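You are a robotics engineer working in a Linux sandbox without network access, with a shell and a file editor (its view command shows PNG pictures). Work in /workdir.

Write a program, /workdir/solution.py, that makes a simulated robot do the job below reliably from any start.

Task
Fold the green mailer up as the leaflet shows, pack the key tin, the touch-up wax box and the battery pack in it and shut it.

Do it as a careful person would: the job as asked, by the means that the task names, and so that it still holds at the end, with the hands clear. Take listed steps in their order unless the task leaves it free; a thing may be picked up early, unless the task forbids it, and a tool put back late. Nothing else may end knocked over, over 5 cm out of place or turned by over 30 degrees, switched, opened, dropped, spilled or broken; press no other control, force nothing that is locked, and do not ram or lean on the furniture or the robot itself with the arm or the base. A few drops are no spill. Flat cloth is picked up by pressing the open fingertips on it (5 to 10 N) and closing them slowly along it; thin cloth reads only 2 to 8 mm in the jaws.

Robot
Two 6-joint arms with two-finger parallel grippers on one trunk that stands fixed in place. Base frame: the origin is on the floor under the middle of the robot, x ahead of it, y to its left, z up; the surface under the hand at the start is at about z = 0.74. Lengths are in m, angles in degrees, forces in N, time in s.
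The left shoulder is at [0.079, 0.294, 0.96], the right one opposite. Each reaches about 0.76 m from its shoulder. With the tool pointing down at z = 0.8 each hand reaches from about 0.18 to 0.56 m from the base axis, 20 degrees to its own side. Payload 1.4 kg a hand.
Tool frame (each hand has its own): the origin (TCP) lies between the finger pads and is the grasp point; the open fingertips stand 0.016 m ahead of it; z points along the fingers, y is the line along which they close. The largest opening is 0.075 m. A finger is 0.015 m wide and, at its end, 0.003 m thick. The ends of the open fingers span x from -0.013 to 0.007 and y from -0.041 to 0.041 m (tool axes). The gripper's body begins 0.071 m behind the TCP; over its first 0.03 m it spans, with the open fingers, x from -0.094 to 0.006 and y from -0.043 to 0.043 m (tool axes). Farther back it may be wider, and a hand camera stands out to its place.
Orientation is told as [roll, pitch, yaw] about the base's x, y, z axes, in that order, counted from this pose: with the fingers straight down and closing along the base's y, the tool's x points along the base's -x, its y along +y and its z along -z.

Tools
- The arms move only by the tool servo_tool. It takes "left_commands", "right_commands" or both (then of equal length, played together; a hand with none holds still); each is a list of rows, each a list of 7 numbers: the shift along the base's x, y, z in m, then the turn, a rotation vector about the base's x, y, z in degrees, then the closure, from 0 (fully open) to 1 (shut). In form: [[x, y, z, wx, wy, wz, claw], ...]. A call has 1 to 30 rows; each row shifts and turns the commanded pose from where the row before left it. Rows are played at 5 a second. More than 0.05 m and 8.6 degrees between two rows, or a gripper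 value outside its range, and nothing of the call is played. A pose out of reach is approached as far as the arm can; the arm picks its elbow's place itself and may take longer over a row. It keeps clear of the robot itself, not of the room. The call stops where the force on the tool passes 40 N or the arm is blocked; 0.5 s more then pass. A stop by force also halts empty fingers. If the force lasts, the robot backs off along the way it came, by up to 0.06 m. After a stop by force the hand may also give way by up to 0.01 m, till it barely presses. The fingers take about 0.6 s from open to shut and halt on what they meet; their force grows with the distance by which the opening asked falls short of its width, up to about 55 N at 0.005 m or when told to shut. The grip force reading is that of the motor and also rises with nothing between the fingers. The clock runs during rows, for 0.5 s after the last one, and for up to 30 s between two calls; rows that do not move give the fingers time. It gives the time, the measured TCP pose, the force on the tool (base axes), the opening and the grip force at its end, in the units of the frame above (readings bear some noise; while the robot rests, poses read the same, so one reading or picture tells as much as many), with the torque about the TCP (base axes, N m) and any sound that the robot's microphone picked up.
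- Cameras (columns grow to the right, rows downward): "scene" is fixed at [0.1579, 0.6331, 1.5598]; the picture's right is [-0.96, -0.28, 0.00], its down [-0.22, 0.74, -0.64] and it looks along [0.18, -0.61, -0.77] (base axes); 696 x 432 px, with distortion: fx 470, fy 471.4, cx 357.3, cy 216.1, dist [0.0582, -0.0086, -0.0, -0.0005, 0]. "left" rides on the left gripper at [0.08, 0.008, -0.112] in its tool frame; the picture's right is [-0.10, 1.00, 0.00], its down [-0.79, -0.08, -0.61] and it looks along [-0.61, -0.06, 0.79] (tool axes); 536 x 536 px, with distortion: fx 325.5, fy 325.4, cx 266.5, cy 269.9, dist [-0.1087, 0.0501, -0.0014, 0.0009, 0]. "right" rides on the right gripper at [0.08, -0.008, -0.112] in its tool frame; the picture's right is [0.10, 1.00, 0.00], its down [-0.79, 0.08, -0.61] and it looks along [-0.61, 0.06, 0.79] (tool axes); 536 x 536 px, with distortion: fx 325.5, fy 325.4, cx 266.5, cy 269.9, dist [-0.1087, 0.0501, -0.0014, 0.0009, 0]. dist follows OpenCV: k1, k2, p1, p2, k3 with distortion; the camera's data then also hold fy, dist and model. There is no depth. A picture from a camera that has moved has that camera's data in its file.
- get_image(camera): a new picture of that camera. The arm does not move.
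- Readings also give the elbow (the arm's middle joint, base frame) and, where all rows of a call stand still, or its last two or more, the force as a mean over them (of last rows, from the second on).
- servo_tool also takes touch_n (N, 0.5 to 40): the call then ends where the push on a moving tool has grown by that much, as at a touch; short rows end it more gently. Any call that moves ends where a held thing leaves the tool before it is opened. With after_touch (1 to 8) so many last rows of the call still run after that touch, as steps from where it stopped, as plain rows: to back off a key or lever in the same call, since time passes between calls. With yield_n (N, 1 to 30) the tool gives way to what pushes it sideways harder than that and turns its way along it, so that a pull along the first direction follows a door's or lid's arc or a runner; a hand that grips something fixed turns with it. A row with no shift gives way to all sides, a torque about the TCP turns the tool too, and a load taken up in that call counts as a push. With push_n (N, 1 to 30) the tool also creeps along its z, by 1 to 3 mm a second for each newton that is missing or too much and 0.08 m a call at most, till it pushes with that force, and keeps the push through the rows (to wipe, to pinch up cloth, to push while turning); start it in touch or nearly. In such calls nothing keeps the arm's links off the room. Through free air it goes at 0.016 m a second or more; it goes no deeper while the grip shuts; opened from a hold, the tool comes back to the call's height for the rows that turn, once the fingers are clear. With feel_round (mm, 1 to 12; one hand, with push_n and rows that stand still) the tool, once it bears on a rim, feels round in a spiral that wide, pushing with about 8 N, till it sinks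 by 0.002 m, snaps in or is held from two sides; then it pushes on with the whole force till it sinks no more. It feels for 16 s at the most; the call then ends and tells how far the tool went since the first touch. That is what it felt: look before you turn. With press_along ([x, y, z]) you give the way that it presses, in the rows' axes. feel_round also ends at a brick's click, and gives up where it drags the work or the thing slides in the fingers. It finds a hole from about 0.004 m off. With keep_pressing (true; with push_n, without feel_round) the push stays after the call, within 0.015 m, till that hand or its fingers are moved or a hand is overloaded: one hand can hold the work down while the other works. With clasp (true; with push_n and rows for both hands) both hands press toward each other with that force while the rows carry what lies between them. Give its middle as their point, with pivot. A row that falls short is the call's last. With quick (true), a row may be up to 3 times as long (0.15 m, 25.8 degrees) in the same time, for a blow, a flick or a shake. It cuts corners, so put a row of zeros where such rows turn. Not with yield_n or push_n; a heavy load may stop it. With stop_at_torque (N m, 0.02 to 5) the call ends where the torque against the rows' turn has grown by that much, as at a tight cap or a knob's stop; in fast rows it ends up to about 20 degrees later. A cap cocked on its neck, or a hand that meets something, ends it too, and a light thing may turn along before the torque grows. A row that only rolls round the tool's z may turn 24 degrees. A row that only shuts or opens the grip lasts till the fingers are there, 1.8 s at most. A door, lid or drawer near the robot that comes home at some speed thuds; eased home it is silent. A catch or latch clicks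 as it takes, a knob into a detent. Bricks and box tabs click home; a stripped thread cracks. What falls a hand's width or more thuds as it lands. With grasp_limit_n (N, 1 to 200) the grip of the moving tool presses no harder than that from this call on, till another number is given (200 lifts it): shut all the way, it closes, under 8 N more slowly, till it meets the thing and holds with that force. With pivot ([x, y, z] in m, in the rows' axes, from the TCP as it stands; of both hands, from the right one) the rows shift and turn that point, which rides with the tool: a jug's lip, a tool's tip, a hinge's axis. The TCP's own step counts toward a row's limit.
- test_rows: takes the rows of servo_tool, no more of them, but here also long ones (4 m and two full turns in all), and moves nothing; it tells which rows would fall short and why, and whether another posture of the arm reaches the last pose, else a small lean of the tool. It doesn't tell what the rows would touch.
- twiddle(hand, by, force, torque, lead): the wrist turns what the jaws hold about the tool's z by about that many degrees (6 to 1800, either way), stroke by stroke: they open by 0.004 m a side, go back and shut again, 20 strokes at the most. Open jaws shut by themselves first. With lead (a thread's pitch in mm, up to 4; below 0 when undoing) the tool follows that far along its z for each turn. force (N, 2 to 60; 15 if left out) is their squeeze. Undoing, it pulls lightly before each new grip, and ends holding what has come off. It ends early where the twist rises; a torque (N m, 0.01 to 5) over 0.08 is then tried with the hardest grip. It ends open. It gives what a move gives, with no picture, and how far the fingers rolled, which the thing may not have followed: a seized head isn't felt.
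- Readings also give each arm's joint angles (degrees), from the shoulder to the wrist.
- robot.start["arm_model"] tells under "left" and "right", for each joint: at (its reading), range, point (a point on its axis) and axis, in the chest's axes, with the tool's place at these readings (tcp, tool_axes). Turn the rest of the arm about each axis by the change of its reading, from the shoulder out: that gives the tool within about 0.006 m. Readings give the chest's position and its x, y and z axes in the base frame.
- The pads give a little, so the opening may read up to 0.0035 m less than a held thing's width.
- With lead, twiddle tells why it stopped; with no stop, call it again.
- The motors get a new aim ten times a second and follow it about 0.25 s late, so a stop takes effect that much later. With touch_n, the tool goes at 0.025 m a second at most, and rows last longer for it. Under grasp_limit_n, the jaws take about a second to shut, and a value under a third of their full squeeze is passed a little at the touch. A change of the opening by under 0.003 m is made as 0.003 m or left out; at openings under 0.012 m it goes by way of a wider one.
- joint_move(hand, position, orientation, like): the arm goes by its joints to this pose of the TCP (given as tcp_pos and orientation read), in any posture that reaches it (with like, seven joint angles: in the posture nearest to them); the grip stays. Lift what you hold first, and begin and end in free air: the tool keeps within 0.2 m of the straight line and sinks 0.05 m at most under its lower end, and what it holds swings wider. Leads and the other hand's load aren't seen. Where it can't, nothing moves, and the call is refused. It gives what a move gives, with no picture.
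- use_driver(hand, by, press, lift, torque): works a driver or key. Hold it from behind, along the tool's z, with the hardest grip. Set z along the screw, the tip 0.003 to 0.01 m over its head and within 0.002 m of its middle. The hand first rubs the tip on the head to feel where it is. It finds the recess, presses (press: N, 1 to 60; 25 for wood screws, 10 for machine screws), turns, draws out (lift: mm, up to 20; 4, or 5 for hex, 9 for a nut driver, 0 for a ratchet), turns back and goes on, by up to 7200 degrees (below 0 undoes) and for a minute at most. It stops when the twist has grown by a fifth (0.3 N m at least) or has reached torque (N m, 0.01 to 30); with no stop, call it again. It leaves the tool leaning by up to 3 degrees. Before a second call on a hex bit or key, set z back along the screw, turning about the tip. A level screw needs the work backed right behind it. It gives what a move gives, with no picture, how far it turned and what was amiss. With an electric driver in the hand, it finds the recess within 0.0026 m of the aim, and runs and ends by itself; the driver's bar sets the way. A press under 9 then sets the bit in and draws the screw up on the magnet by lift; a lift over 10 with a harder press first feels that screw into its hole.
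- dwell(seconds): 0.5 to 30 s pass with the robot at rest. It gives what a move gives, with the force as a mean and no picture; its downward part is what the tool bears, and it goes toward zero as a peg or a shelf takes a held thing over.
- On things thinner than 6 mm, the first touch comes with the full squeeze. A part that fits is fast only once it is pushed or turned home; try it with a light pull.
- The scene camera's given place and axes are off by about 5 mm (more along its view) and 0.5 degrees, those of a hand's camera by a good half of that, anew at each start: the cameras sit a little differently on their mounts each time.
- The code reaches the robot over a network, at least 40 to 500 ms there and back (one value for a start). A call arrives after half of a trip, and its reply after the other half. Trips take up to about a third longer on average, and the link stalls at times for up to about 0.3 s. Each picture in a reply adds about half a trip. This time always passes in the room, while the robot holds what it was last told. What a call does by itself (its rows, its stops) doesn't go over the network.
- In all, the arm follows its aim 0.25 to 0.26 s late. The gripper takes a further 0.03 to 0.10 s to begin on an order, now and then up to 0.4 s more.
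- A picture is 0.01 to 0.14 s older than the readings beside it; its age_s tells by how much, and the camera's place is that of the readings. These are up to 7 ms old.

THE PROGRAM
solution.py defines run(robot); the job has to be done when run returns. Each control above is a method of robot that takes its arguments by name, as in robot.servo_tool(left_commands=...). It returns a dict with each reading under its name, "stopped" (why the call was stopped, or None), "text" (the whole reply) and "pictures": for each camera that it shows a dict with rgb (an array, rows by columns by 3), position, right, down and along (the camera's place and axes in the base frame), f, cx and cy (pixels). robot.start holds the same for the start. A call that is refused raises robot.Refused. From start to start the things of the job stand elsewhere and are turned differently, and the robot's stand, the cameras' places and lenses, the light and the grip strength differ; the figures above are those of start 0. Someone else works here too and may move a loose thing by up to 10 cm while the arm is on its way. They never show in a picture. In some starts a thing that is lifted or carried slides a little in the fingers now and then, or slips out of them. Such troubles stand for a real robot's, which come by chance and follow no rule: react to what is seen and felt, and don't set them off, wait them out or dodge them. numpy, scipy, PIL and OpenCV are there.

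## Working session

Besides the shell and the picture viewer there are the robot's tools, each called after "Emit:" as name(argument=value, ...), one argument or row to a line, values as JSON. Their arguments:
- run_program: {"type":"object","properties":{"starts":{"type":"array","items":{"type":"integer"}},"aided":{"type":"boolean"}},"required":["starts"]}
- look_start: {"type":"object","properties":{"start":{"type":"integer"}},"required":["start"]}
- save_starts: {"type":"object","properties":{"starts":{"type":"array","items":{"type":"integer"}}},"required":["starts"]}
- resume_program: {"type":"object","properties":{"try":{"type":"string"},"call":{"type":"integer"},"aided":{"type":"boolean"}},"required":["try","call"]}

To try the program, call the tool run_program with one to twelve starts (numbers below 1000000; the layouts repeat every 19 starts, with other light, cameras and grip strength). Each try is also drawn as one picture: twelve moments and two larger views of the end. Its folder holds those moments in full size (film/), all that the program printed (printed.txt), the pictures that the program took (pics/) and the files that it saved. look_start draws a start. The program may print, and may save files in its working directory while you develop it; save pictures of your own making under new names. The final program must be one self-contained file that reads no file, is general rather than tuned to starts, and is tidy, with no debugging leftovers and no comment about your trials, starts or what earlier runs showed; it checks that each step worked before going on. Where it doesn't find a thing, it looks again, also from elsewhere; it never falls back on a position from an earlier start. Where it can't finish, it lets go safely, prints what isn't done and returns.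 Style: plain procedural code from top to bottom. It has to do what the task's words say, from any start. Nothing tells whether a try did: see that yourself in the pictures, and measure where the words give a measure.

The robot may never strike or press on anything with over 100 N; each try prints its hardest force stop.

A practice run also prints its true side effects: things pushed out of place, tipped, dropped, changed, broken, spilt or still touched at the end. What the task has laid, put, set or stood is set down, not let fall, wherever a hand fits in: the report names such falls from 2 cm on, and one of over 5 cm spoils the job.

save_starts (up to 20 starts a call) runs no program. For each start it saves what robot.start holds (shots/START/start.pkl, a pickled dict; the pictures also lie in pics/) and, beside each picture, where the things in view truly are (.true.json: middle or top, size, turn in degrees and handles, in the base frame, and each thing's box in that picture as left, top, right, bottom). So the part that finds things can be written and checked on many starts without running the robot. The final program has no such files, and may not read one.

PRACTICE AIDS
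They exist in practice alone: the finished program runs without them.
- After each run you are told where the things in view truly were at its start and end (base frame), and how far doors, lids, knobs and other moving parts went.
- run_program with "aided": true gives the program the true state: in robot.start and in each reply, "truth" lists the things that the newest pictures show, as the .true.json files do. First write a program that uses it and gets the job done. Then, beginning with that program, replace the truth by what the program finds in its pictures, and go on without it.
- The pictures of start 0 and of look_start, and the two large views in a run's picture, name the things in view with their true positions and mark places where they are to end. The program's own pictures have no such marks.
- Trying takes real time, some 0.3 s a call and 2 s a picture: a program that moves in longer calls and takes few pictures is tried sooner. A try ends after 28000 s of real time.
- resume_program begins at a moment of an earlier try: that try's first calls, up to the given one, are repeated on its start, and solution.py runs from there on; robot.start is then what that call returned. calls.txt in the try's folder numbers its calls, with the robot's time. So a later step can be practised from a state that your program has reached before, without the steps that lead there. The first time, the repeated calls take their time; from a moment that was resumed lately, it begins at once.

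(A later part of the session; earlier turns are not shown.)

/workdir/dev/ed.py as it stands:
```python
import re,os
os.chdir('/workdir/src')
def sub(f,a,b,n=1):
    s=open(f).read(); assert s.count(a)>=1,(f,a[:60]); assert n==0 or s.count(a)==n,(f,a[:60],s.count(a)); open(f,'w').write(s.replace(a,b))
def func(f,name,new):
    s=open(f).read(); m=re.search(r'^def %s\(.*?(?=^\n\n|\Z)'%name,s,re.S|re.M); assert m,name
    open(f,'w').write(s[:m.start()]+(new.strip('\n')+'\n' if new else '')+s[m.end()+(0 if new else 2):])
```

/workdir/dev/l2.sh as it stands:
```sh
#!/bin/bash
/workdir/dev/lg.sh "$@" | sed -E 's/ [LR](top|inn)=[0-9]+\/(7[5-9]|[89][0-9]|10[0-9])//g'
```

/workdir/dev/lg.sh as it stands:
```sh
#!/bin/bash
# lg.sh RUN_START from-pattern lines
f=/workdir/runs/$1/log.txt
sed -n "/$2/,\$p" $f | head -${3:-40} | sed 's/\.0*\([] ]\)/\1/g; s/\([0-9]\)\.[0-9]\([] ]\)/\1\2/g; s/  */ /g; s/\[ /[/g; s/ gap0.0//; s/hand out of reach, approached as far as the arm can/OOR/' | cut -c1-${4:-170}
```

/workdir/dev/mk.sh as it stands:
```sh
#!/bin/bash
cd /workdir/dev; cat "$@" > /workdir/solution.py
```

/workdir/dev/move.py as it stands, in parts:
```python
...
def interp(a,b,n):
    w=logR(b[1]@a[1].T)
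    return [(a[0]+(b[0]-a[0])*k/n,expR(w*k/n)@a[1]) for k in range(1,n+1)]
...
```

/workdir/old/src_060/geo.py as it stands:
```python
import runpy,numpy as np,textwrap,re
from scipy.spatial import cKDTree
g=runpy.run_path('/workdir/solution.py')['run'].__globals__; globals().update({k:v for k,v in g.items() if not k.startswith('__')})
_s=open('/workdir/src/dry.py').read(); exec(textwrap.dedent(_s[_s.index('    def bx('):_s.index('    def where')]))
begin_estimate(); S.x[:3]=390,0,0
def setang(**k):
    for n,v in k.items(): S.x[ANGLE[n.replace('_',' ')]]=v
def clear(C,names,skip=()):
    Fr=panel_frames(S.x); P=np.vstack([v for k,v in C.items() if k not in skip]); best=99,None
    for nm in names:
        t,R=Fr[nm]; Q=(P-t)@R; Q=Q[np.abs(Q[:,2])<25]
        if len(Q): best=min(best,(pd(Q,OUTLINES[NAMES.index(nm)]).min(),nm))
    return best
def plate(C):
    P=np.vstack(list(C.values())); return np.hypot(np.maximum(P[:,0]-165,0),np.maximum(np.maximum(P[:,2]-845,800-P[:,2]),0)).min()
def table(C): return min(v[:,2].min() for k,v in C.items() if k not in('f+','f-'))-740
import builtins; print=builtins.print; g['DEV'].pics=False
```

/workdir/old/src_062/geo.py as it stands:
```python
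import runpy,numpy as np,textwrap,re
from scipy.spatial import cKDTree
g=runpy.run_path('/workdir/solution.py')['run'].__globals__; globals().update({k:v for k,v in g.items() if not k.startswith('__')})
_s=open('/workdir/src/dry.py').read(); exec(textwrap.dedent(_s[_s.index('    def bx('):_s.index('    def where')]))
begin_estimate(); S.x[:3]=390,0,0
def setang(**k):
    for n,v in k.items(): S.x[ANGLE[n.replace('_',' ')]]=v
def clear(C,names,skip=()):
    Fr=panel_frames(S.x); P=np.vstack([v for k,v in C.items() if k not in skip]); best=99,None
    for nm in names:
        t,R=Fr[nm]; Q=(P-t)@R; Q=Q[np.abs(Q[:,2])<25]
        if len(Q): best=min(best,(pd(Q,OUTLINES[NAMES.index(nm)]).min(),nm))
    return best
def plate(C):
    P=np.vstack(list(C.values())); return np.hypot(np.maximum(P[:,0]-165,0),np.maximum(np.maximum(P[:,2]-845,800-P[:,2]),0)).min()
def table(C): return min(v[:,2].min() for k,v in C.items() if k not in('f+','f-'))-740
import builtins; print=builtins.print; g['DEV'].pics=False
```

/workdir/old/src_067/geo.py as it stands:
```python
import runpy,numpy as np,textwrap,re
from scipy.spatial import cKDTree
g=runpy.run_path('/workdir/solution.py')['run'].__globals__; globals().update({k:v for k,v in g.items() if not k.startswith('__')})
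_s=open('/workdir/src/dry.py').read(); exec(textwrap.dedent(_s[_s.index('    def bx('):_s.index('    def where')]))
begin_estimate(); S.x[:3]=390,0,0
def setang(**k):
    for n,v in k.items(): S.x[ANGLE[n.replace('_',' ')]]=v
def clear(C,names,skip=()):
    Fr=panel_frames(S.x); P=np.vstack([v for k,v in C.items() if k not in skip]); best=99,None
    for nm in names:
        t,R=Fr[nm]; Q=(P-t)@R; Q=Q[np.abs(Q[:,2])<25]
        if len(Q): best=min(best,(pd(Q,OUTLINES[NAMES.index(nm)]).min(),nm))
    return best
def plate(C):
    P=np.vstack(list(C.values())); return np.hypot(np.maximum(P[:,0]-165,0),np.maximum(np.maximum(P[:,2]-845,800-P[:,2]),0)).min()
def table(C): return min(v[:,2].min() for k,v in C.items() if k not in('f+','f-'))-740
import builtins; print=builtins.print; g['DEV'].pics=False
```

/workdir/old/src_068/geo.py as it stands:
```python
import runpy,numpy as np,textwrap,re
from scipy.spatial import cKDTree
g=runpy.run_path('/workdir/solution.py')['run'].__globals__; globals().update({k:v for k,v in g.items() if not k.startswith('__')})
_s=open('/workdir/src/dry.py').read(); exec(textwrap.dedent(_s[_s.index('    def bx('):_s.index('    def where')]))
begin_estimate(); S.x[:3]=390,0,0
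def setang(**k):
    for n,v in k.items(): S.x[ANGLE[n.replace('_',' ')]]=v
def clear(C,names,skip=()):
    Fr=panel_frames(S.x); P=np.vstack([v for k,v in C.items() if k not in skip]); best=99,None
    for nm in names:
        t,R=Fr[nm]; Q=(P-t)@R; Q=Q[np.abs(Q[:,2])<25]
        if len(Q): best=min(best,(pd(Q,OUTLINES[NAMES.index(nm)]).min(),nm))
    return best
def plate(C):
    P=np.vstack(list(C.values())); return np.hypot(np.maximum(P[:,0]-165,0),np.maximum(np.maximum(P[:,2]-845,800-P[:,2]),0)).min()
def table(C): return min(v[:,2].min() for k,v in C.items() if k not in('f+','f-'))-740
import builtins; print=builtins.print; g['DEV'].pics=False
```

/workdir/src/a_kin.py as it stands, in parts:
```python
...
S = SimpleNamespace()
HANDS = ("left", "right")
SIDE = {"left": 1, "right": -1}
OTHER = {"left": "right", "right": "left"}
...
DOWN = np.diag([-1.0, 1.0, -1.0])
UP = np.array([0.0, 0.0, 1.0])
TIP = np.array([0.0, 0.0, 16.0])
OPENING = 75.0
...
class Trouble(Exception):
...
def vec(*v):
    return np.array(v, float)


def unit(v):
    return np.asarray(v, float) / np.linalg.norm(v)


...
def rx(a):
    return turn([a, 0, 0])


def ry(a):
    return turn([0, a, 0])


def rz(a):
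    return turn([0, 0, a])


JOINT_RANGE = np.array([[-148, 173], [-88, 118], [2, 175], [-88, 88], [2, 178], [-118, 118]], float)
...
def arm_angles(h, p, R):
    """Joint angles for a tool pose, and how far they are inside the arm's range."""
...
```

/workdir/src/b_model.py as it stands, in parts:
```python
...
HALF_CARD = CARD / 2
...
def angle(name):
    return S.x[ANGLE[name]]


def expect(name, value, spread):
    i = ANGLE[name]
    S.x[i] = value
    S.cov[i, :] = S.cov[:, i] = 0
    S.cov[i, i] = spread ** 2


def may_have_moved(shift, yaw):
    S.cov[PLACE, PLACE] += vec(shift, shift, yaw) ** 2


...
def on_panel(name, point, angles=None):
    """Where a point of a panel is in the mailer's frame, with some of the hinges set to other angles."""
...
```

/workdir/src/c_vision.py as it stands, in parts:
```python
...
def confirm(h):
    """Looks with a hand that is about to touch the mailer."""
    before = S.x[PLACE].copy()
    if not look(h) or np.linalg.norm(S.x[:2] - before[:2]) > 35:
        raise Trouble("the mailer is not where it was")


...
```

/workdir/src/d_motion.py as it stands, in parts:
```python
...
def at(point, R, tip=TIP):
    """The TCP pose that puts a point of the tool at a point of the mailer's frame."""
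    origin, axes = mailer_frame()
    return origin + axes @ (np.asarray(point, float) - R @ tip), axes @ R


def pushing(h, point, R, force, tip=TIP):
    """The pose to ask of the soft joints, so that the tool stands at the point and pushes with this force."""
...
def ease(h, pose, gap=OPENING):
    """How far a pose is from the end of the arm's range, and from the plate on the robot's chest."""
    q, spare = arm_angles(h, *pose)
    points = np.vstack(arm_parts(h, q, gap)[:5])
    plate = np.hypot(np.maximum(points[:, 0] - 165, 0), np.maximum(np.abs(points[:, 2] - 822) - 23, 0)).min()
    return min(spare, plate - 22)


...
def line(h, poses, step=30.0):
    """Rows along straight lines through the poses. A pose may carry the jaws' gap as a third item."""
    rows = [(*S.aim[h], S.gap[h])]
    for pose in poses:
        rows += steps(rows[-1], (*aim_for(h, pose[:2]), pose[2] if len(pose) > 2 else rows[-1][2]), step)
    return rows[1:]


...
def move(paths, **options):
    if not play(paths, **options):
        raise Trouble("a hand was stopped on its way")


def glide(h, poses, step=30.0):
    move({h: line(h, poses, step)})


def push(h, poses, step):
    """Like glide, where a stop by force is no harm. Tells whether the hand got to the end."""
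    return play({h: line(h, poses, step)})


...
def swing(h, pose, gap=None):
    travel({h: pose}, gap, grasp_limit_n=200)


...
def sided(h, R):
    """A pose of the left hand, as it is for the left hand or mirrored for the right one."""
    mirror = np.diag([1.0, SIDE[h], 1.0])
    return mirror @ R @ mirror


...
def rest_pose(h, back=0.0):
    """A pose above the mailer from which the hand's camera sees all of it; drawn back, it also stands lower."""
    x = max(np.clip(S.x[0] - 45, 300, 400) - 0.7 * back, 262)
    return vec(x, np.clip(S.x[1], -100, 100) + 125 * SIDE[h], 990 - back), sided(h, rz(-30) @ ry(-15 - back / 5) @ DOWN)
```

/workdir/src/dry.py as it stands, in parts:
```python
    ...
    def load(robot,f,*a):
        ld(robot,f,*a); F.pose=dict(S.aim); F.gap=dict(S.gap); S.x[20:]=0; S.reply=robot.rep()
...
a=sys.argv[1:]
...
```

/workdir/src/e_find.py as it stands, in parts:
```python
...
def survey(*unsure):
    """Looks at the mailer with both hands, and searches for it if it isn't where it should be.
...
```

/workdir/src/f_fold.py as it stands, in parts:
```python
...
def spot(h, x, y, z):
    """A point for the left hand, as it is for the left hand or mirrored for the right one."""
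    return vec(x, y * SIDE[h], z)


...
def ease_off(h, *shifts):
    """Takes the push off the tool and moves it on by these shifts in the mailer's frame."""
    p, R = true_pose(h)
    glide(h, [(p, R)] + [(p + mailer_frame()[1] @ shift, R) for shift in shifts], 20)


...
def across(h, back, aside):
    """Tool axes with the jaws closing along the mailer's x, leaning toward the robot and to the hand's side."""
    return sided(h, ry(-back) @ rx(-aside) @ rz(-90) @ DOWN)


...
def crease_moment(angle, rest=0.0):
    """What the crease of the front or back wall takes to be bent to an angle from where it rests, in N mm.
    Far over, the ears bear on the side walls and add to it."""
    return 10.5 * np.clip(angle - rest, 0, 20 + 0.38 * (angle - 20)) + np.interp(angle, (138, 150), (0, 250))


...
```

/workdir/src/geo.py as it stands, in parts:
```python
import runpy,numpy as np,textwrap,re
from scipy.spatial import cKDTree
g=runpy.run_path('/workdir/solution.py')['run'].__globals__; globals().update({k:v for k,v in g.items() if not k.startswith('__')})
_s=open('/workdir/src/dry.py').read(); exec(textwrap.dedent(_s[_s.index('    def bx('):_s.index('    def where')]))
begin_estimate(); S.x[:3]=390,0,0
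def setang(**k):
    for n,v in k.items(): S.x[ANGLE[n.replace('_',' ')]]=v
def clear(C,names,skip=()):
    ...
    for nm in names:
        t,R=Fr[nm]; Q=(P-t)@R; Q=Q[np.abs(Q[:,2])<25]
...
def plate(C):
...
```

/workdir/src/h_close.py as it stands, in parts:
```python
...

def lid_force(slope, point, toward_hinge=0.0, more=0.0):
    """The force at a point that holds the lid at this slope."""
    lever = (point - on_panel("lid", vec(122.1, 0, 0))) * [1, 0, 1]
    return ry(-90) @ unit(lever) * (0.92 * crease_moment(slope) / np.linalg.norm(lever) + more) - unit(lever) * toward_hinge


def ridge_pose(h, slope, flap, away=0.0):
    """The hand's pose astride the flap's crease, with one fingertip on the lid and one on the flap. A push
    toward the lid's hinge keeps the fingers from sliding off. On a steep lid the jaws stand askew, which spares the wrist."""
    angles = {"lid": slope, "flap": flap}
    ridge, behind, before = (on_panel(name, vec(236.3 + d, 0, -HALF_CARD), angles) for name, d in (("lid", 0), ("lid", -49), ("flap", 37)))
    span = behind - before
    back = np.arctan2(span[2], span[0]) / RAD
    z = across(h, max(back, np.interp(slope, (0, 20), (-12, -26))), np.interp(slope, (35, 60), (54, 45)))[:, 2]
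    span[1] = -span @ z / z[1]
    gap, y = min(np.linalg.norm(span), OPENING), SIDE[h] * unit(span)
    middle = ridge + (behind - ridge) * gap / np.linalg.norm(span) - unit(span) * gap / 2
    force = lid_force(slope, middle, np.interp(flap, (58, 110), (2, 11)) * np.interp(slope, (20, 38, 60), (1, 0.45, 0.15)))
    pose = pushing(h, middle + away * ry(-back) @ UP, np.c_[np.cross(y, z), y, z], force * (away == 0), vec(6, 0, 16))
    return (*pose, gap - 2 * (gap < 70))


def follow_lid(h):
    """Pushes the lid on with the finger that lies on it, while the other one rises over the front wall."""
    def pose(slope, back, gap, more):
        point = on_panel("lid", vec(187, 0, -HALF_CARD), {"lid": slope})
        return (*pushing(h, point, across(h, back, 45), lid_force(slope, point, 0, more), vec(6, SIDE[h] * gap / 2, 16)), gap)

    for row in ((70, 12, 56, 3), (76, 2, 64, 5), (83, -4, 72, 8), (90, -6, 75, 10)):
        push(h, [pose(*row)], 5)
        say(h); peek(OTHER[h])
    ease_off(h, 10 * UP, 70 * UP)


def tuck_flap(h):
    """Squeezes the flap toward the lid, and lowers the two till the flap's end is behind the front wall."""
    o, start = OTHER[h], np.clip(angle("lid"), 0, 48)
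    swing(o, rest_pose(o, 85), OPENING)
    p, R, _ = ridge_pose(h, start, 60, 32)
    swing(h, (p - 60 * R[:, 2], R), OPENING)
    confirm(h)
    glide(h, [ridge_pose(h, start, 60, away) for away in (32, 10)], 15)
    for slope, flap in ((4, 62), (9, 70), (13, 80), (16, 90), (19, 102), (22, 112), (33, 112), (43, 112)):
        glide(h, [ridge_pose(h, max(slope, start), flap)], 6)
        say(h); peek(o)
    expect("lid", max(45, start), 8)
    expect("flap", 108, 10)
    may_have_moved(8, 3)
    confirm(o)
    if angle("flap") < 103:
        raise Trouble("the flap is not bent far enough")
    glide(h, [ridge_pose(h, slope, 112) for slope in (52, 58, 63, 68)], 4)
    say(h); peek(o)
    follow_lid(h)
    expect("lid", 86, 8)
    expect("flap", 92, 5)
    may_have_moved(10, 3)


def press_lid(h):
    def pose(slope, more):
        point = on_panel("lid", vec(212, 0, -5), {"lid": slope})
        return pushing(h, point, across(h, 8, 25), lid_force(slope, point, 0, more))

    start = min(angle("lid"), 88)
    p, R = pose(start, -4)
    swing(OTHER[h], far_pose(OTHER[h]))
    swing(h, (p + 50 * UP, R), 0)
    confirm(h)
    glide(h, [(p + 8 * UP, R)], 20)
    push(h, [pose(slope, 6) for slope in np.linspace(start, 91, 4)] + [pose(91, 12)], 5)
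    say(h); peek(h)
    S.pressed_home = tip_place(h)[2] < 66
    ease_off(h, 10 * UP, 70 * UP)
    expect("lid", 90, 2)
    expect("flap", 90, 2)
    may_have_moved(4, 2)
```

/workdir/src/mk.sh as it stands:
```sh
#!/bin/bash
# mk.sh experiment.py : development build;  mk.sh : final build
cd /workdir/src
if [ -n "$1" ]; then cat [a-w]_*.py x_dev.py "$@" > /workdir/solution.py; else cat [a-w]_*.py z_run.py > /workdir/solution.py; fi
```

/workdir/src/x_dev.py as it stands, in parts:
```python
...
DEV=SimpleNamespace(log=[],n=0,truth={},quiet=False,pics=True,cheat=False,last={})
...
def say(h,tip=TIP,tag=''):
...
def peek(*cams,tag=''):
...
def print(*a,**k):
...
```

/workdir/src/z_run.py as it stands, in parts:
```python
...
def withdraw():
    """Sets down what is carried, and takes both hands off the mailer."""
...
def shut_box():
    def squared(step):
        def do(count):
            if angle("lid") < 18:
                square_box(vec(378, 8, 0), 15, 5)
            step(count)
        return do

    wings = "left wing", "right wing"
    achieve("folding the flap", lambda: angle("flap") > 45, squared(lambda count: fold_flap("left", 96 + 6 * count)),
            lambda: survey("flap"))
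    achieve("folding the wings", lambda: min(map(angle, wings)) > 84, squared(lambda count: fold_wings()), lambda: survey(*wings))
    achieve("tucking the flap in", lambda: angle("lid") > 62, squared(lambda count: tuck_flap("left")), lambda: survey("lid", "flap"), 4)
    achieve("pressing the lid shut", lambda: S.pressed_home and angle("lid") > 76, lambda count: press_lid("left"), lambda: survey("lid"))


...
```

```bash
cd /workdir/src; python3 - <<'E'
import sys; sys.path.insert(0,'/workdir/dev')
from ed import *
func('h_close.py','lid_force','''def lid_force(point, moment, toward_hinge=0.0):
    """The force at a point of the lid that turns it down with this moment."""
    lever = (point - on_panel("lid", vec(122.1, 0, 0))) * [1, 0, 1]
    return ry(-90) @ unit(lever) * moment / np.linalg.norm(lever) - unit(lever) * toward_hinge
''')
sub('h_close.py','def ridge_pose(h, slope, flap, away=0.0):','def ridge_pose(h, slope, flap, toward_hinge, away=0.0):')
sub('h_close.py','''    force = lid_force(slope, middle, np.interp(flap, (58, 110), (2, 11)) * np.interp(slope, (20, 38, 60), (1, 0.45, 0.15)))
    pose = pushing(h, middle + away * ry(-back) @ UP, np.c_[np.cross(y, z), y, z], force * (away == 0), vec(6, 0, 16))
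''','''    force = lid_force(middle, 0.92 * crease_moment(slope, S.lid_rest), toward_hinge)
    pose = pushing(h, middle + away * ry(-back) @ UP, np.c_[np.cross(y, z), y, z], force, vec(6, 0, 16))
''')
func('h_close.py','follow_lid','''def follow_lid(h):
    """Pushes the lid on with the finger that lies on it, while the other one rises over the front wall."""
    def pose(slope, back, gap, moment):
        point = on_panel("lid", vec(187, 0, -HALF_CARD), {"lid": slope})
        return (*pushing(h, point, across(h, back, 45), lid_force(point, moment), vec(6, SIDE[h] * gap / 2, 16)), gap)

    for row in ((70, 12, 56, 400), (78, 2, 64, 520), (85, -4, 75, 640)):
        push(h, [pose(*row)], 5)
        say(h); peek(OTHER[h])
    ease_off(h, 10 * UP, 70 * UP)


def behind_box(h, x, y):
    return at(spot(h, x, y, 55), sided(h, rz(-6) @ rx(-68) @ DOWN), vec(6, 0, 16))
''')
func('h_close.py','tuck_flap','''def tuck_flap(h):
    """Squeezes the flap toward the lid, and lowers the two till the flap's end is behind the front wall.
    With a lid that already leans far forward this would push the box away, so the other hand then backs it."""
    o, S.lid_rest = OTHER[h], np.clip(angle("lid"), 0, 48)
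    backed = S.lid_rest > 18
    if backed:
        swing(o, behind_box(o, 90, 150), 0)
        glide(o, [behind_box(o, 82, 15), behind_box(o, 62, 15)], 20)
    else:
        swing(o, rest_pose(o, 85), OPENING)
    p, R, _ = ridge_pose(h, S.lid_rest, 60, 0, 32)
    swing(h, (p - 60 * R[:, 2], R), OPENING)
    confirm(h)
    glide(h, [ridge_pose(h, S.lid_rest, 60, 0, away) for away in (32, 10)], 15)
    for slope, flap, force in ((4, 62, 2.7), (9, 70, 4), (13, 80, 5.8), (16, 90, 7.5), (19, 102, 9.6), (22, 112, 10.3),
                               (33, 112, 6.6), (43, 112, 4.2)):
        paths = {h: line(h, [ridge_pose(h, max(slope, S.lid_rest), flap, force)], 6)}
        if backed:
            paths[o] = line(o, [behind_box(o, 66 - 1.8 * force, 15)], 6)
        move(paths)
        say(h); peek(o)
    if backed:
        glide(o, [behind_box(o, 82, 15), behind_box(o, 90, 170)], 20)
        swing(o, rest_pose(o, 85), OPENING)
    expect("lid", max(45, S.lid_rest), 8)
    expect("flap", 108, 10)
    may_have_moved(8, 3)
    confirm(o)
    if angle("flap") < 103:
        raise Trouble("the flap is not bent far enough")
    glide(h, [ridge_pose(h, slope, 112, force) for slope, force in ((52, 2.9), (58, 2), (63, 1.7), (68, 1.7))], 4)
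    say(h); peek(o)
    follow_lid(h)
    expect("lid", 86, 8)
    expect("flap", 92, 5)
    may_have_moved(10, 3)
''')
sub('h_close.py','''        return pushing(h, point, across(h, 8, 25), lid_force(slope, point, 0, more))''','''        return pushing(h, point, across(h, 8, 25), lid_force(point, moment))''')
sub('h_close.py','def pose(slope, more):','def pose(slope, moment):')
sub('h_close.py','p, R = pose(start, -4)','p, R = pose(start, 0)')
sub('h_close.py','[pose(slope, 6) for slope in np.linspace(start, 91, 4)] + [pose(91, 12)]','[pose(slope, 950) for slope in np.linspace(start, 91, 4)] + [pose(91, 1400)]')
E
cat > e9.py <<'E'
def run(robot):
    load(robot,'068_start126/c491',518); S.gap['left']=58
    expect('lid',72,8); expect('flap',102,5); may_have_moved(10,3)
    if getattr(DEV,'dry',0): expect('lid',38,1); expect('flap',68,1)
    try: survey('lid','flap'); shut_box(); print('SHUT')
    except Trouble as t: print('Not done',t); withdraw()
E
./mk.sh z_run.py e9.py; python3 dry.py 12 -c | cut -c1-200; python3 - <<'E'
from geo import *
for x in (360,380,400,420):
    S.x[:3]=x,10,0; print(x,[round(ease('right',behind_box('right',*a),0)) for a in ((90,150),(82,15),(48,15),(90,170))])
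E
```

```text
12 dry ok 80 45
Not done pressing the lid shut
   <lambda>>tuck_flap[move(paths)] r.body/Rout:5 r.body/Rtop:6
   <lambda>>tuck_flap[glide(h, [ridge_pose(h, slope, 112] l.body/lid:3 l.body/flap:2
   tuck_flap>follow_lid[push(h, [pose(*row)], 5)] l.body/lid:-1 l.body/flap:-0
   follow_lid>ease_off[glide(h, [(p, R)] + [(p + mailer_f] l.body/lid:-1 l.body/flap:0
360 [21, 22, 23, 21]
380 [21, 22, 22, 15]
400 [15, 22, 22, 7]
420 [-5, 22, 22, -12]
```

```bash
cd /workdir/src; sed -i 's/behind_box(o, 90, 150)/behind_box(o, 82, 140)/; s/behind_box(o, 90, 170)/behind_box(o, 82, 140)/' h_close.py; ./mk.sh z_run.py e9.py
```

```text
(no output)
```

Emit:
resume_program(
  try="068_start126",
  call=518,
  aided=true,
)

```text
start 126: the program ran to its end; ended at 819 s after 42 calls; force stops 0; side effects: none; picture: runs/070_start126/film.png
truly, at the start (base frame, m): green mailer middle [0.429, -0.018, 0.741], turned -75.0 degrees; key tin middle [0.425, 0.297, 0.748], turned 59.0 degrees; green mailer inside top [0.433, -0.017, 0.743], turned -75.0 degrees; touch-up wax box middle [0.636, -0.228, 0.748], turned 6.0 degrees; battery pack middle [0.34, -0.29, 0.749], turned -138.0 degrees; green mailer left front ear middle [0.311, 0.076, 0.741], turned to -0.0 degrees (shut 90.0, open 0.0); green mailer left wall top middle [0.385, 0.141, 0.741], turned to -0.0 degrees (shut 90.0, open 0.0); green mailer left inner wall middle [0.376, 0.174, 0.741], turned to 0.0 degrees (shut 90.0, open 0.0); green mailer left outer wall middle [0.395, 0.108, 0.741], turned to -0.0 degrees (shut 90.0, open 0.0); green mailer right front ear middle [0.375, -0.158, 0.741], turned to -0.0 degrees (shut 90.0, open 0.0); green mailer left back ear middle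 [0.483, 0.123, 0.741], turned to 0.0 degrees (shut 90.0, open 0.0); green mailer front wall middle [0.342, -0.042, 0.741], turned to 0.0 degrees (shut 90.0, open 0.0); green mailer right outer wall middle [0.464, -0.143, 0.741], turned to 0.0 degrees (shut 90.0, open 0.0); green mailer right wall top middle [0.473, -0.177, 0.741], turned to 0.0 degrees (shut 90.0, open 0.0); green mailer right inner wall middle [0.482, -0.21, 0.741], turned to 0.0 degrees (shut 90.0, open 0.0); green mailer back wall middle [0.517, 0.006, 0.741], turned to 0.0 degrees (shut 90.0, open 0.0)
truly, at the end (base frame, m): green mailer middle [0.396, 0.036, 0.741], turned -97.0 degrees; key tin middle [0.401, 0.082, 0.751], turned -4.0 degrees; green mailer inside top [0.4, 0.036, 0.743], turned -97.0 degrees; touch-up wax box middle [0.394, -0.016, 0.751], turned -7.0 degrees; battery pack middle [0.396, 0.031, 0.752], turned 173.0 degrees; green mailer tuck flap middle [0.356, 0.041, 0.886], turned to 68.2 degrees (shut 90.0, open 0.0); green mailer right lid wing middle [0.39, -0.047, 0.836], turned to 99.3 degrees (shut 90.0, open 0.0); green mailer left lid wing middle [0.41, 0.117, 0.836], turned to 102.8 degrees (shut 90.0, open 0.0); green mailer right wall top middle [0.385, -0.058, 0.805], turned to 77.6 degrees (shut 90.0, open 0.0); green mailer left wall top middle [0.408, 0.131, 0.805], turned to 87.3 degrees (shut 90.0, open 0.0); green mailer lid middle [0.418, 0.034, 0.849], turned to 37.5 degrees (shut 90.0, open 0.0); green mailer left front ear middle [0.375, 0.135, 0.772], turned to 89.5 degrees (shut 90.0, open 0.0); green mailer right inner wall middle [0.385, -0.054, 0.775], turned to 101.6 degrees (shut 90.0, open 0.0); green mailer right outer wall middle [0.384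, -0.061, 0.773], turned to 89.7 degrees (shut 90.0, open 0.0); green mailer left outer wall middle [0.409, 0.134, 0.773], turned to 89.6 degrees (shut 90.0, open 0.0); green mailer left inner wall middle [0.408, 0.127, 0.774], turned to 92.1 degrees (shut 90.0, open 0.0)
truly, parts that move: green mailer left front ear turns from 90 (shut) to 0 (open) degrees: -0 at the start, -0 to 89.5 on the way, 89.5 at the end; green mailer left wall top turns from 90 (shut) to 0 (open) degrees: -0 at the start, -0 to 87.4 on the way, 87.3 at the end; green mailer left inner wall turns from 90 (shut) to 0 (open) degrees: 0 at the start, 0 to 92.1 on the way, 92.1 at the end; green mailer left outer wall turns from 90 (shut) to 0 (open) degrees: -0 at the start, -0 to 89.6 on the way, 89.6 at the end; green mailer right front ear turns from 90 (shut) to 0 (open) degrees: -0 at the start, -0 to 89.5 on the way, 89.5 at the end; green mailer left back ear turns from 90 (shut) to 0 (open) degrees: 0 at the start, 0 to 0 on the way, 0 at the end; green mailer front wall turns from 90 (shut) to 0 (open) degrees: 0 at the start, 0 to 89.4 on the way, 89.4 at the end; green mailer right outer wall turns from 90 (shut) to 0 (open) degrees: 0 at the start, 0 to 89.7 on the way, 89.7 at the end
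```

```bash
cd /workdir; dev/l2.sh 070_start126 "#" 60 200 | tail -n 40
```

```text
 #1 lrlr t740 481/671 d[-9 -36 0] box[383 37 -7] T[397 36 -7] lid=38 flap=68 Lfe=85/90 Rfe=83/90
== DONE folding the flap t 739 call 524
== DONE folding the wings t 739 call 524
tucking the flap in: a place is out of the left hand's reach
 #2 lrlr t761 631/913 d[-1 -1 1] box[384 37 -7] T[396 36 -7] lid=38 flap=69 Lfe=84/90 Rfe=83/90
tucking the flap in: a place is out of the left hand's reach
 #3 lrlr t782 673/912 d[0 -1 1] box[384 37 -7] T[396 36 -7] lid=38 flap=68 Lfe=84/90 Rfe=83/90
tucking the flap in: a place is out of the left hand's reach
 #4 lrlr t800 549/753 d[1 -1 1] box[384 37 -7] T[396 36 -7] lid=39 flap=68 Lfe=84/90
tucking the flap in: a place is out of the left hand's reach
 #5 lrlr t818 557/748 d[0 -1 1] box[384 37 -7] T[396 36 -7] lid=39 flap=68 Lfe=84/90
Not done tucking the flap in
```

```bash
cd /workdir/src; cat > t9.py <<'E'
from geo import *
g['pushing']=lambda h,point,R,force,tip=TIP: at(point,R,tip)
def worst(h,rest):
    S.lid_rest=rest; setang(back=90,lid=rest,flap=60)
    p,R,_=ridge_pose(h,rest,60,0,32); P=[(p-60*R[:,2],R),(p,R),ridge_pose(h,rest,60,0,10)]
    P+=[ridge_pose(h,max(s,rest),f,0) for s,f in ((4,62),(13,80),(22,112),(33,112),(43,112),(58,112),(68,112))]
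    e=[ease(h,a[:2]) for a in P]; k=int(np.argmin(e)); q=arm_angles(h,*P[k][:2])[0]
    j=np.argmin(np.minimum(q-JOINT_RANGE[:,0],JOINT_RANGE[:,1]-q))
    return f'{e[k]:3.0f}({k},q{j+1})'
for rest in (0,38):
  for x in (360,385,410):
    for y in (-20,8,37):
        s=f'{rest} {x} {y}: '
        for yaw in (-8,0,8):
            S.x[:3]=x,y,yaw; s+=' | '+worst('left',rest)+' '+worst('right',rest)
        print(s)
E
python3 t9.py
```

```text
0 360 -20:  |   0(0,q4)  31(9,q3) |  27(0,q4)  22(0,q4) |  36(5,q5)   1(0,q4)
0 360 8:  |   2(0,q4)  35(9,q3) |  24(0,q4)  26(0,q4) |  33(9,q3)   2(0,q4)
0 360 37:  |  -1(0,q4)  37(5,q5) |  19(0,q4)  29(0,q4) |  28(9,q3)  -3(0,q4)
0 385 -20:  | -23(0,q4)  32(0,q4) |  13(0,q4)  14(0,q4) |  35(5,q5) -19(0,q4)
0 385 8:  | -20(0,q4)  35(5,q5) |  16(0,q4)  14(0,q4) |  34(5,q5) -22(0,q4)
0 385 37:  | -18(0,q4)  36(5,q5) |  11(0,q4)  11(0,q4) |  29(0,q4) -26(0,q4)
0 410 -20:  | -47(0,q4)  26(0,q4) | -10(0,q4)  -8(0,q4) |  27(0,q4) -43(0,q4)
0 410 8:  | -44(0,q4)  28(0,q4) |  -8(0,q4)  -9(0,q4) |  28(0,q4) -46(0,q4)
0 410 37:  | -42(0,q4)  25(0,q4) |  -8(0,q4) -12(0,q4) |  23(0,q4) -50(0,q4)
38 360 -20:  |  10(0,q4)  31(9,q3) |  28(0,q4)  20(0,q4) |  33(0,q5)   4(0,q4)
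38 360 8:  |   5(0,q4)  32(0,q5) |  22(0,q4)  25(0,q4) |  32(0,q5)   8(0,q4)
38 360 37:  |   1(0,q4)  33(0,q5) |  16(0,q4)  31(0,q4) |  28(9,q3)  12(0,q4)
38 385 -20:  |   2(0,q4)  31(0,q5) |  22(0,q4)  15(0,q4) |  32(0,q5)  -3(0,q4)
38 385 8:  |  -1(0,q4)  32(0,q5) |  17(0,q4)  20(0,q4) |  31(0,q5)   1(0,q4)
38 385 37:  |  -6(0,q4)  33(0,q5) |  11(0,q4)  25(0,q4) |  28(0,q4)   4(0,q4)
38 410 -20:  |  -9(0,q4)  27(0,q4) |  16(0,q4)   9(0,q4) |  32(0,q5) -13(0,q4)
38 410 8:  | -12(0,q4)  32(0,q5) |  11(0,q4)  14(0,q4) |  30(0,q4) -10(0,q4)
38 410 37:  | -15(0,q4)  33(0,q5) |   6(0,q4)  18(0,q4) |  24(0,q4)  -9(0,q4)
```

```bash
cd /workdir/src; python3 - <<'E'
import sys; sys.path.insert(0,'/workdir/dev')
from ed import *
sub('h_close.py','def tuck_flap(h):','def tuck_flap():')
sub('h_close.py','''    o, S.lid_rest = OTHER[h], np.clip(angle("lid"), 0, 48)
''','''    h = "left" if S.x[2] > 0 else "right"
    o, S.lid_rest = OTHER[h], np.clip(angle("lid"), 0, 48)
''')
sub('h_close.py','swing(h, (p - 60 * R[:, 2], R), OPENING)','swing(h, (p - 60 * R[:, 2], ry(-8) @ R), OPENING)')
sub('z_run.py','tuck_flap("left")','tuck_flap()')
E
sed -i 's/(p-60\*R\[:,2\],R)/(p-60*R[:,2],ry(-8)@R)/; s/for yaw in (-8,0,8)/for yaw in (-4,0,4)/; s/for x in (360,385,410)/for x in (385,400)/' t9.py; ./mk.sh z_run.py e9.py; python3 t9.py;  python3 dry.py 12 -c | cut -c1-200
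```

```text
0 385 -20:  |   8(1,q4)  32(5,q5) |  24(1,q4)  27(0,q4) |  34(5,q5)  15(1,q4)
0 385 8:  |  13(1,q4)  33(5,q5) |  29(0,q4)  26(1,q4) |  33(5,q5)  10(1,q4)
0 385 37:  |  15(0,q4)  34(5,q5) |  24(0,q4)  19(1,q4) |  32(5,q5)   3(1,q4)
0 400 -20:  |  -7(1,q4)  32(5,q5) |   9(1,q4)  16(1,q4) |  25(1,q5)   1(1,q4)
0 400 8:  |  -1(1,q4)  28(1,q5) |  15(1,q4)  12(1,q4) |  31(1,q5)  -4(1,q4)
0 400 37:  |   3(1,q4)  21(1,q5) |  18(1,q4)   5(1,q4) |  29(0,q4) -11(1,q3)
38 385 -20:  |  24(0,q4)  32(1,q5) |  32(1,q5)  26(0,q4) |  33(1,q5)  18(0,q4)
38 385 8:  |  20(0,q4)  33(1,q5) |  28(0,q4)  31(0,q4) |  32(1,q5)  22(0,q4)
38 385 37:  |  15(0,q4)  34(1,q5) |  22(0,q4)  32(1,q5) |  30(0,q4)  27(0,q4)
38 400 -20:  |  21(0,q4)  31(0,q4) |  30(0,q4)  23(0,q4) |  33(1,q5)  14(0,q4)
38 400 8:  |  16(0,q4)  32(1,q5) |  25(0,q4)  28(0,q4) |  32(1,q5)  19(0,q4)
38 400 37:  |  11(0,q4)  33(1,q5) |  20(0,q4)  32(0,q4) |  28(0,q4)  23(0,q4)
12 dry ok 79 45
Not done pressing the lid shut
   <lambda>>tuck_flap[move(paths)] l.body/Lout:5 l.body/Ltop:6
   <lambda>>tuck_flap[glide(h, [ridge_pose(h, slope, 112] r.body/lid:3 r.body/flap:2
   tuck_flap>follow_lid[push(h, [pose(*row)], 5)] r.body/lid:-1 r.body/flap:-0
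   follow_lid>ease_off[glide(h, [(p, R)] + [(p + mailer_f] r.body/lid:-1 r.body/flap:0
```

Emit:
resume_program(
  try="068_start126",
  call=518,
  aided=true,
)

```text
start 126: the program ran to its end; ended at 770 s after 30 calls; force stops 0; side effects: none; picture: runs/071_start126/film.png
truly, at the start (base frame, m): green mailer middle [0.429, -0.018, 0.741], turned -75.0 degrees; key tin middle [0.425, 0.297, 0.748], turned 59.0 degrees; green mailer inside top [0.433, -0.017, 0.743], turned -75.0 degrees; touch-up wax box middle [0.636, -0.228, 0.748], turned 6.0 degrees; battery pack middle [0.34, -0.29, 0.749], turned -138.0 degrees; green mailer left front ear middle [0.311, 0.076, 0.741], turned to -0.0 degrees (shut 90.0, open 0.0); green mailer left wall top middle [0.385, 0.141, 0.741], turned to -0.0 degrees (shut 90.0, open 0.0); green mailer left inner wall middle [0.376, 0.174, 0.741], turned to 0.0 degrees (shut 90.0, open 0.0); green mailer left outer wall middle [0.395, 0.108, 0.741], turned to -0.0 degrees (shut 90.0, open 0.0); green mailer right front ear middle [0.375, -0.158, 0.741], turned to -0.0 degrees (shut 90.0, open 0.0); green mailer left back ear middle [0.483, 0.123, 0.741], turned to 0.0 degrees (shut 90.0, open 0.0); green mailer front wall middle [0.342, -0.042, 0.741], turned to 0.0 degrees (shut 90.0, open 0.0); green mailer right outer wall middle [0.464, -0.143, 0.741], turned to 0.0 degrees (shut 90.0, open 0.0); green mailer right wall top middle [0.473, -0.177, 0.741], turned to 0.0 degrees (shut 90.0, open 0.0); green mailer right inner wall middle [0.482, -0.21, 0.741], turned to 0.0 degrees (shut 90.0, open 0.0); green mailer back wall middle [0.517, 0.006, 0.741], turned to 0.0 degrees (shut 90.0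, open 0.0)
truly, at the end (base frame, m): green mailer middle [0.397, 0.036, 0.741], turned -97.0 degrees; key tin middle [0.401, 0.082, 0.751], turned -4.0 degrees; green mailer inside top [0.4, 0.036, 0.743], turned -97.0 degrees; touch-up wax box middle [0.394, -0.016, 0.751], turned -7.0 degrees; battery pack middle [0.396, 0.031, 0.752], turned 173.0 degrees; green mailer tuck flap middle [0.356, 0.041, 0.886], turned to 68.2 degrees (shut 90.0, open 0.0); green mailer right lid wing middle [0.39, -0.047, 0.836], turned to 99.3 degrees (shut 90.0, open 0.0); green mailer left lid wing middle [0.41, 0.117, 0.836], turned to 102.8 degrees (shut 90.0, open 0.0); green mailer right wall top middle [0.385, -0.058, 0.805], turned to 77.6 degrees (shut 90.0, open 0.0); green mailer left wall top middle [0.408, 0.131, 0.805], turned to 87.3 degrees (shut 90.0, open 0.0); green mailer lid middle [0.418, 0.034, 0.849], turned to 37.5 degrees (shut 90.0, open 0.0); green mailer right inner wall middle [0.385, -0.054, 0.775], turned to 101.6 degrees (shut 90.0, open 0.0); green mailer right outer wall middle [0.384, -0.061, 0.773], turned to 89.7 degrees (shut 90.0, open 0.0); green mailer left front ear middle [0.375, 0.135, 0.772], turned to 89.5 degrees (shut 90.0, open 0.0); green mailer left outer wall middle [0.409, 0.134, 0.773], turned to 89.6 degrees (shut 90.0, open 0.0); green mailer left inner wall middle [0.408, 0.127, 0.774], turned to 92.1 degrees (shut 90.0, open 0.0)
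truly, parts that move: green mailer left front ear turns from 90 (shut) to 0 (open) degrees: -0 at the start, -0 to 89.5 on the way, 89.5 at the end; green mailer left wall top turns from 90 (shut) to 0 (open) degrees: -0 at the start, -0 to 87.3 on the way, 87.3 at the end; green mailer left inner wall turns from 90 (shut) to 0 (open) degrees: 0 at the start, 0 to 92.1 on the way, 92.1 at the end; green mailer left outer wall turns from 90 (shut) to 0 (open) degrees: -0 at the start, -0 to 89.6 on the way, 89.6 at the end; green mailer right front ear turns from 90 (shut) to 0 (open) degrees: -0 at the start, -0 to 89.5 on the way, 89.5 at the end; green mailer left back ear turns from 90 (shut) to 0 (open) degrees: 0 at the start, 0 to 0 on the way, 0 at the end; green mailer front wall turns from 90 (shut) to 0 (open) degrees: 0 at the start, 0 to 89.4 on the way, 89.4 at the end; green mailer right outer wall turns from 90 (shut) to 0 (open) degrees: 0 at the start, 0 to 89.7 on the way, 89.7 at the end
```

```bash
cd /workdir; dev/l2.sh 071_start126 "#" 60 200 | tail -n 8; cd src; cat > t9.py <<'E'
from geo import *
for x,y,yaw in ((384,37,-7),(384,8,0),(400,8,0),(384,-20,7),(384,37,0)):
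    S.x[:3]=x,y,yaw
    for h in HANDS: print(x,y,yaw,h,[(round(ease(h,behind_box(h,*a),0))) for a in ((82,140),(82,15),(48,15))],np.round(arm_angles(h,*behind_box(h,82,140))[0]))
E
python3 t9.py
```

```text
 #2 lrlr t746 513/762 d[-1 0 1] box[384 37 -7] T[397 36 -7] lid=39/38 flap=69 Lfe=84/90
tucking the flap in: a place is out of the left hand's reach
 #3 lrlr t757 601/793 d[1 -2 0] box[382 38 -7] T[397 36 -7] lid=39 flap=68 Lfe=85/90
tucking the flap in: a place is out of the left hand's reach
 #4 lrlr t764 685/922 d[-2 0 1] box[383 37 -7] T[397 36 -7] lid=38 flap=68 Lfe=84/90 Rfe=83/90
tucking the flap in: a place is out of the left hand's reach
 #5 lrlr t770 646/897 d[0 -1 0] box[384 37 -7] T[397 36 -7] lid=38 flap=68 Lfe=84/90
Not done tucking the flap in
384 37 -7 left [-19, 20, 20] [ -2.  94.  14. 105.  27. -36.]
384 37 -7 right [20, 26, 28] [ 2. 56. 90. 25. 22.  9.]
384 8 0 left [21, 21, 22] [ -1.  71.  59.  67.  23. -19.]
384 8 0 right [21, 22, 22] [  1.  69.  62.  61.  23. -14.]
400 8 0 left [15, 21, 21] [ -1.  76.  49.  73.  23. -19.]
400 8 0 right [21, 22, 22] [  1.  74.  53.  67.  23. -14.]
384 -20 7 left [20, 25, 26] [ 0. 57. 88. 32. 22.  3.]
384 -20 7 right [-15, 20, 20] [ -0.  94.  14. 102.  26. -32.]
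384 37 0 left [10, 20, 21] [ -5.  75.  52.  78.  24. -27.]
384 37 0 right [20, 23, 24] [ 4. 67. 67. 51. 22. -5.]
```

```bash
cd /workdir/src; sed -i 's/sided(h, rz(-6) @ rx(-68) @ DOWN)/sided(h, rz(2) @ rx(-66) @ DOWN)/' h_close.py; ./mk.sh z_run.py e9.py; python3 t9.py;  python3 dry.py 12 -f | cut -c1-200
```

```text
384 37 -7 left [15, 23, 23] [ -3.  75.  50.  73.  25. -20.]
384 37 -7 right [24, 34, 35] [  2.  50. 104.   2.  26.  26.]
384 8 0 left [22, 26, 27] [-2. 60. 81. 40. 24. -0.]
384 8 0 right [22, 27, 28] [-0. 59. 83. 34. 24.  5.]
400 8 0 left [22, 26, 27] [-2. 63. 74. 43. 24.  0.]
400 8 0 right [22, 27, 28] [-0. 62. 77. 37. 24.  5.]
384 -20 7 left [23, 32, 33] [ -0.  50. 103.   8.  25.  21.]
384 -20 7 right [21, 23, 24] [ -1.  73.  54.  67.  25. -15.]
384 37 0 left [22, 25, 25] [-6. 62. 75. 51. 24. -9.]
384 37 0 right [23, 29, 30] [ 4. 57. 87. 24. 25. 14.]
12 dry ok 79 45
Not done pressing the lid shut
   <lambda>>tuck_flap[glide(o, [behind_box(o, 82, 15), b] l.f+/back:-0 l.f+/lid:2 l.f+/Lwin:3 l.f-/back:2 l.f-/lid:2 l.body/Lout:6 l.body/Ltop:7
   <lambda>>tuck_flap[move(paths)] l.f+/back:-1 l.f+/lid:-1 l.f+/Ltop:0 l.f+/Lwin:-1 l.f-/back:-1 l.f-/lid:-1 l.body/Lout:6 l.body/Ltop:7 r.f-/lid:-1 l.f+/Linn:1 r.f+/flap:-1
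   <lambda>>tuck_flap[glide(h, [ridge_pose(h, slope, 112] r.f+/flap:-1 r.f-/lid:-1 r.body/lid:3 r.body/flap:2 r.f-/flap:-1
   tuck_flap>follow_lid[push(h, [pose(*row)], 5)] r.f-/lid:-1 r.f-/flap:2 r.body/lid:-1 r.body/flap:-0
   follow_lid>ease_off[glide(h, [(p, R)] + [(p + mailer_f] r.f-/lid:-1 r.body/lid:-1 r.body/flap:0
   <lambda>>press_lid[push(h, [pose(slope, 950) for slop] l.f+/lid:-1 l.f-/lid:-1
   press_lid>ease_off[glide(h, [(p, R)] + [(p + mailer_f] l.f+/lid:-1 l.f-/lid:-1
```

Emit:
resume_program(
  try="068_start126",
  call=518,
  aided=true,
)

```text
start 126: the program ran to its end; ended at 847 s after 90 calls; force stops 0; side effects: none; picture: runs/072_start126/film.png
truly, at the start (base frame, m): green mailer middle [0.429, -0.018, 0.741], turned -75.0 degrees; key tin middle [0.425, 0.297, 0.748], turned 59.0 degrees; green mailer inside top [0.433, -0.017, 0.743], turned -75.0 degrees; touch-up wax box middle [0.636, -0.228, 0.748], turned 6.0 degrees; battery pack middle [0.34, -0.29, 0.749], turned -138.0 degrees; green mailer left front ear middle [0.311, 0.076, 0.741], turned to -0.0 degrees (shut 90.0, open 0.0); green mailer left wall top middle [0.385, 0.141, 0.741], turned to -0.0 degrees (shut 90.0, open 0.0); green mailer left inner wall middle [0.376, 0.174, 0.741], turned to 0.0 degrees (shut 90.0, open 0.0); green mailer left outer wall middle [0.395, 0.108, 0.741], turned to -0.0 degrees (shut 90.0, open 0.0); green mailer right front ear middle [0.375, -0.158, 0.741], turned to -0.0 degrees (shut 90.0, open 0.0); green mailer left back ear middle [0.483, 0.123, 0.741], turned to 0.0 degrees (shut 90.0, open 0.0); green mailer front wall middle [0.342, -0.042, 0.741], turned to 0.0 degrees (shut 90.0, open 0.0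); green mailer right outer wall middle [0.464, -0.143, 0.741], turned to 0.0 degrees (shut 90.0, open 0.0); green mailer right wall top middle [0.473, -0.177, 0.741], turned to 0.0 degrees (shut 90.0, open 0.0); green mailer right inner wall middle [0.482, -0.21, 0.741], turned to 0.0 degrees (shut 90.0, open 0.0); green mailer back wall middle [0.517, 0.006, 0.741], turned to 0.0 degrees (shut 90.0, open 0.0)
truly, at the end (base frame, m): green mailer middle [0.434, 0.033, 0.741], turned -88.0 degrees; green mailer right wall top middle [0.437, -0.063, 0.805], turned to 77.2 degrees (shut 90.0, open 0.0); green mailer left wall top middle [0.432, 0.128, 0.805], turned to 86.9 degrees (shut 90.0, open 0.0); green mailer right front ear middle [0.404, -0.063, 0.772], turned to 89.5 degrees (shut 90.0, open 0.0); green mailer right lid wing middle [0.437, -0.051, 0.779], turned to 99.3 degrees (shut 90.0, open 0.0); green mailer left lid wing middle [0.433, 0.114, 0.779], turned to 102.7 degrees (shut 90.0, open 0.0); green mailer left front ear middle [0.399, 0.127, 0.772], turned to 89.5 degrees (shut 90.0, open 0.0); green mailer right inner wall middle [0.437, -0.059, 0.775], turned to 102.0 degrees (shut 90.0, open 0.0); green mailer right outer wall middle [0.437, -0.066, 0.773], turned to 89.7 degrees (shut 90.0, open 0.0); green mailer left outer wall middle [0.432, 0.131, 0.773], turned to 89.6 degrees (shut 90.0, open 0.0); green mailer left inner wall middle [0.432, 0.124, 0.774], turned to 92.4 degrees (shut 90.0, open 0.0); green mailer lid middle [0.435, 0.033, 0.802], turned to 91.5 degrees (shut 90.0, open 0.0); green mailer front wall middle [0.375, 0.031, 0.773], turned to 89.3 degrees (shut 90.0, open 0.0); green mailer tuck flap middle [0.378, 0.031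, 0.772], turned to 88.1 degrees (shut 90.0, open 0.0); green mailer back wall middle [0.493, 0.034, 0.773], turned to 90.8 degrees (shut 90.0, open 0.0)
truly, parts that move: green mailer left front ear turns from 90 (shut) to 0 (open) degrees: -0 at the start, -0 to 89.5 on the way, 89.5 at the end; green mailer left wall top turns from 90 (shut) to 0 (open) degrees: -0 at the start, -0 to 87.3 on the way, 86.9 at the end; green mailer left inner wall turns from 90 (shut) to 0 (open) degrees: 0 at the start, 0 to 92.4 on the way, 92.4 at the end; green mailer left outer wall turns from 90 (shut) to 0 (open) degrees: -0 at the start, -0 to 89.6 on the way, 89.6 at the end; green mailer right front ear turns from 90 (shut) to 0 (open) degrees: -0 at the start, -0 to 89.5 on the way, 89.5 at the end; green mailer left back ear turns from 90 (shut) to 0 (open) degrees: 0 at the start, 0 to 0 on the way, 0 at the end; green mailer front wall turns from 90 (shut) to 0 (open) degrees: 0 at the start, 0 to 89.5 on the way, 89.3 at the end; green mailer right outer wall turns from 90 (shut) to 0 (open) degrees: 0 at the start, 0 to 89.7 on the way, 89.7 at the end
```

```bash
cd /workdir; dev/l2.sh 072_start126 "#" 90 200 | tail -n 66 | paste -sd' ' | sed 's/ #/\n#/g; s/ \([lr]\) t\([0-9]*\) aim/\n \1\2 /g' | cut -c1-200
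```

```text
#1 lrlr t740 484/686 d[-10 -34 0] box[384 36 -7] T[397 35 -7] lid=38 flap=68 Lfe=85/90 Rfe=83/90 == DONE folding the flap t 739 call 524 == DONE folding the wings t 739 call 524 
#2 r t755 46/61 d[2 -1 1] box[384 36 -7] T[395 35 -6] Lfe=85/90 
 r759 [-6 2 133] at[-9 1 134] F[2 2 2] gap74.9  TRUE back=91 front=89 Linn=92 Lwin=103 Lout=90 Ltop=87 lid=39 Rwin=99 Rout=90 Rtop=78 flap=70 x=395 y=35 yaw=-5 
 r760 [-2 1 129] at[-9 1 130] F[4 2 1] gap72.2  TRUE lid=41 flap=78 
 r761 [2 0 125] at[-7 0 125] F[-3 -0 -1] gap66.3  TRUE lid=42 flap=89 
 r762 [7 -0 122] at[-5 0 123] F[1 3 1] gap61.6  TRUE flap=102 
 r763 [14 -3 118] at[-3 -0 120] F[1 2 3] gap55.8  TRUE flap=115 
 r765 [17 -4 116] at[-6 -0 118] F[-2 3 4] gap50.3  TRUE lid=46 
 r766 [9 -1 119] at[-6 -0 118] F[-5 -2 1] gap49.9  TRUE  
 r767 [-2 0 115] at[-10 0 113] F[1 3 1] gap49.9  TRUE lid=51 flap=111 
#3 l t773 161/186 d[-11 3 0] box[399 35 -4] T[413 35 -4] lid=51 flap=99/97 Lfe=85/90 tucking the flap in: the flap is not bent far enough 
#4 lrlr t782 562/781 d[0 0 0] box[401 36 -4] T[414 34 -4] lid=39 flap=68 Lfe=84/90 Rfe=84/90 
#5 r t797 52/64 d[2 0 1] box[401 36 -4] T[412 34 -3] Lfe=84/90 
 r800 [-4 2 133] at[-7 -1 132] F[4 1 1] gap74.9  TRUE lid=40 flap=72 x=412 yaw=-3 
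 r802 [-1 1 129] at[-6 -1 128] F[0 0 -0] gap72.2  TRUE lid=41 flap=80 
 r803 [4 0 125] at[-4 -3 124] F[2 2 0] gap66.3  TRUE lid=43 flap=93 y=33 
 r804 [9 -1 122] at[-3 -3 120] F[2 1 2] gap61.6  TRUE flap=104 yaw=-1 
 r806 [16 -3 118] at[-2 -4 117 ] F[1 1 0] gap55.4  TRUE lid=46 flap=115 
 r807 [19 -4 116] at[-5 -4 115] F[-2 1 4] gap50.3  TRUE  
 r808 [11 -1 119] at[-4 -3 116] F[-5 -3 2] gap49.9  TRUE  
 r809 [0 0 116] at[-7 -1 112] F[1 -0 2] gap49.9  TRUE lid=52 flap=113 
#6 l t815 145/175 d[-5 7 0] box[412 34 -1] T[425 34 -1] lid=53 Lfe=84/90 
 r819 [-28 -2 77] at[-24 1 80 ] F[3 3 2] gap49.5  TRUE Lfe=90 lid=74 flap=101 x=433 yaw=1 
 r820 [-48 -7 70] at[-37 -4 75 ] F[-3 -1 3] gap55.8  TRUE lid=83 flap=96 
 r821 [-55 -9 66] at[-40 -5 71] F[-3 -2 3] gap64.0  TRUE lid=89 flap=91 
 r822 [-60 -12 61] at[-46 -4 69] F[-5 -5 14] gap74.9  TRUE lid=91 Rinn=102 flap=88 
#7 lrlr t828 597/745 d[-3 1 1] box[420 35 2] T[434 33 2] lid=92 flap=85/88 Lfe=84/90 Rfe=84/90 == DONE tucking the flap in t 827 call 595 
#8 l t837 66/73 d[1 -1 -2] box[420 35 2] Rfe=84/90 
 l841 [-52 18 48] at[-44 10 60] F[-2 3 24]  TRUE Rfe=90 
#9 lrlr t847 506/655 d[-2 0 2] box[422 34 2] T[434 33 2] lid=93/92 Lfe=84/90 Rfe=84/90 == DONE pressing the lid shut t 846 call 608 SHUT
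```

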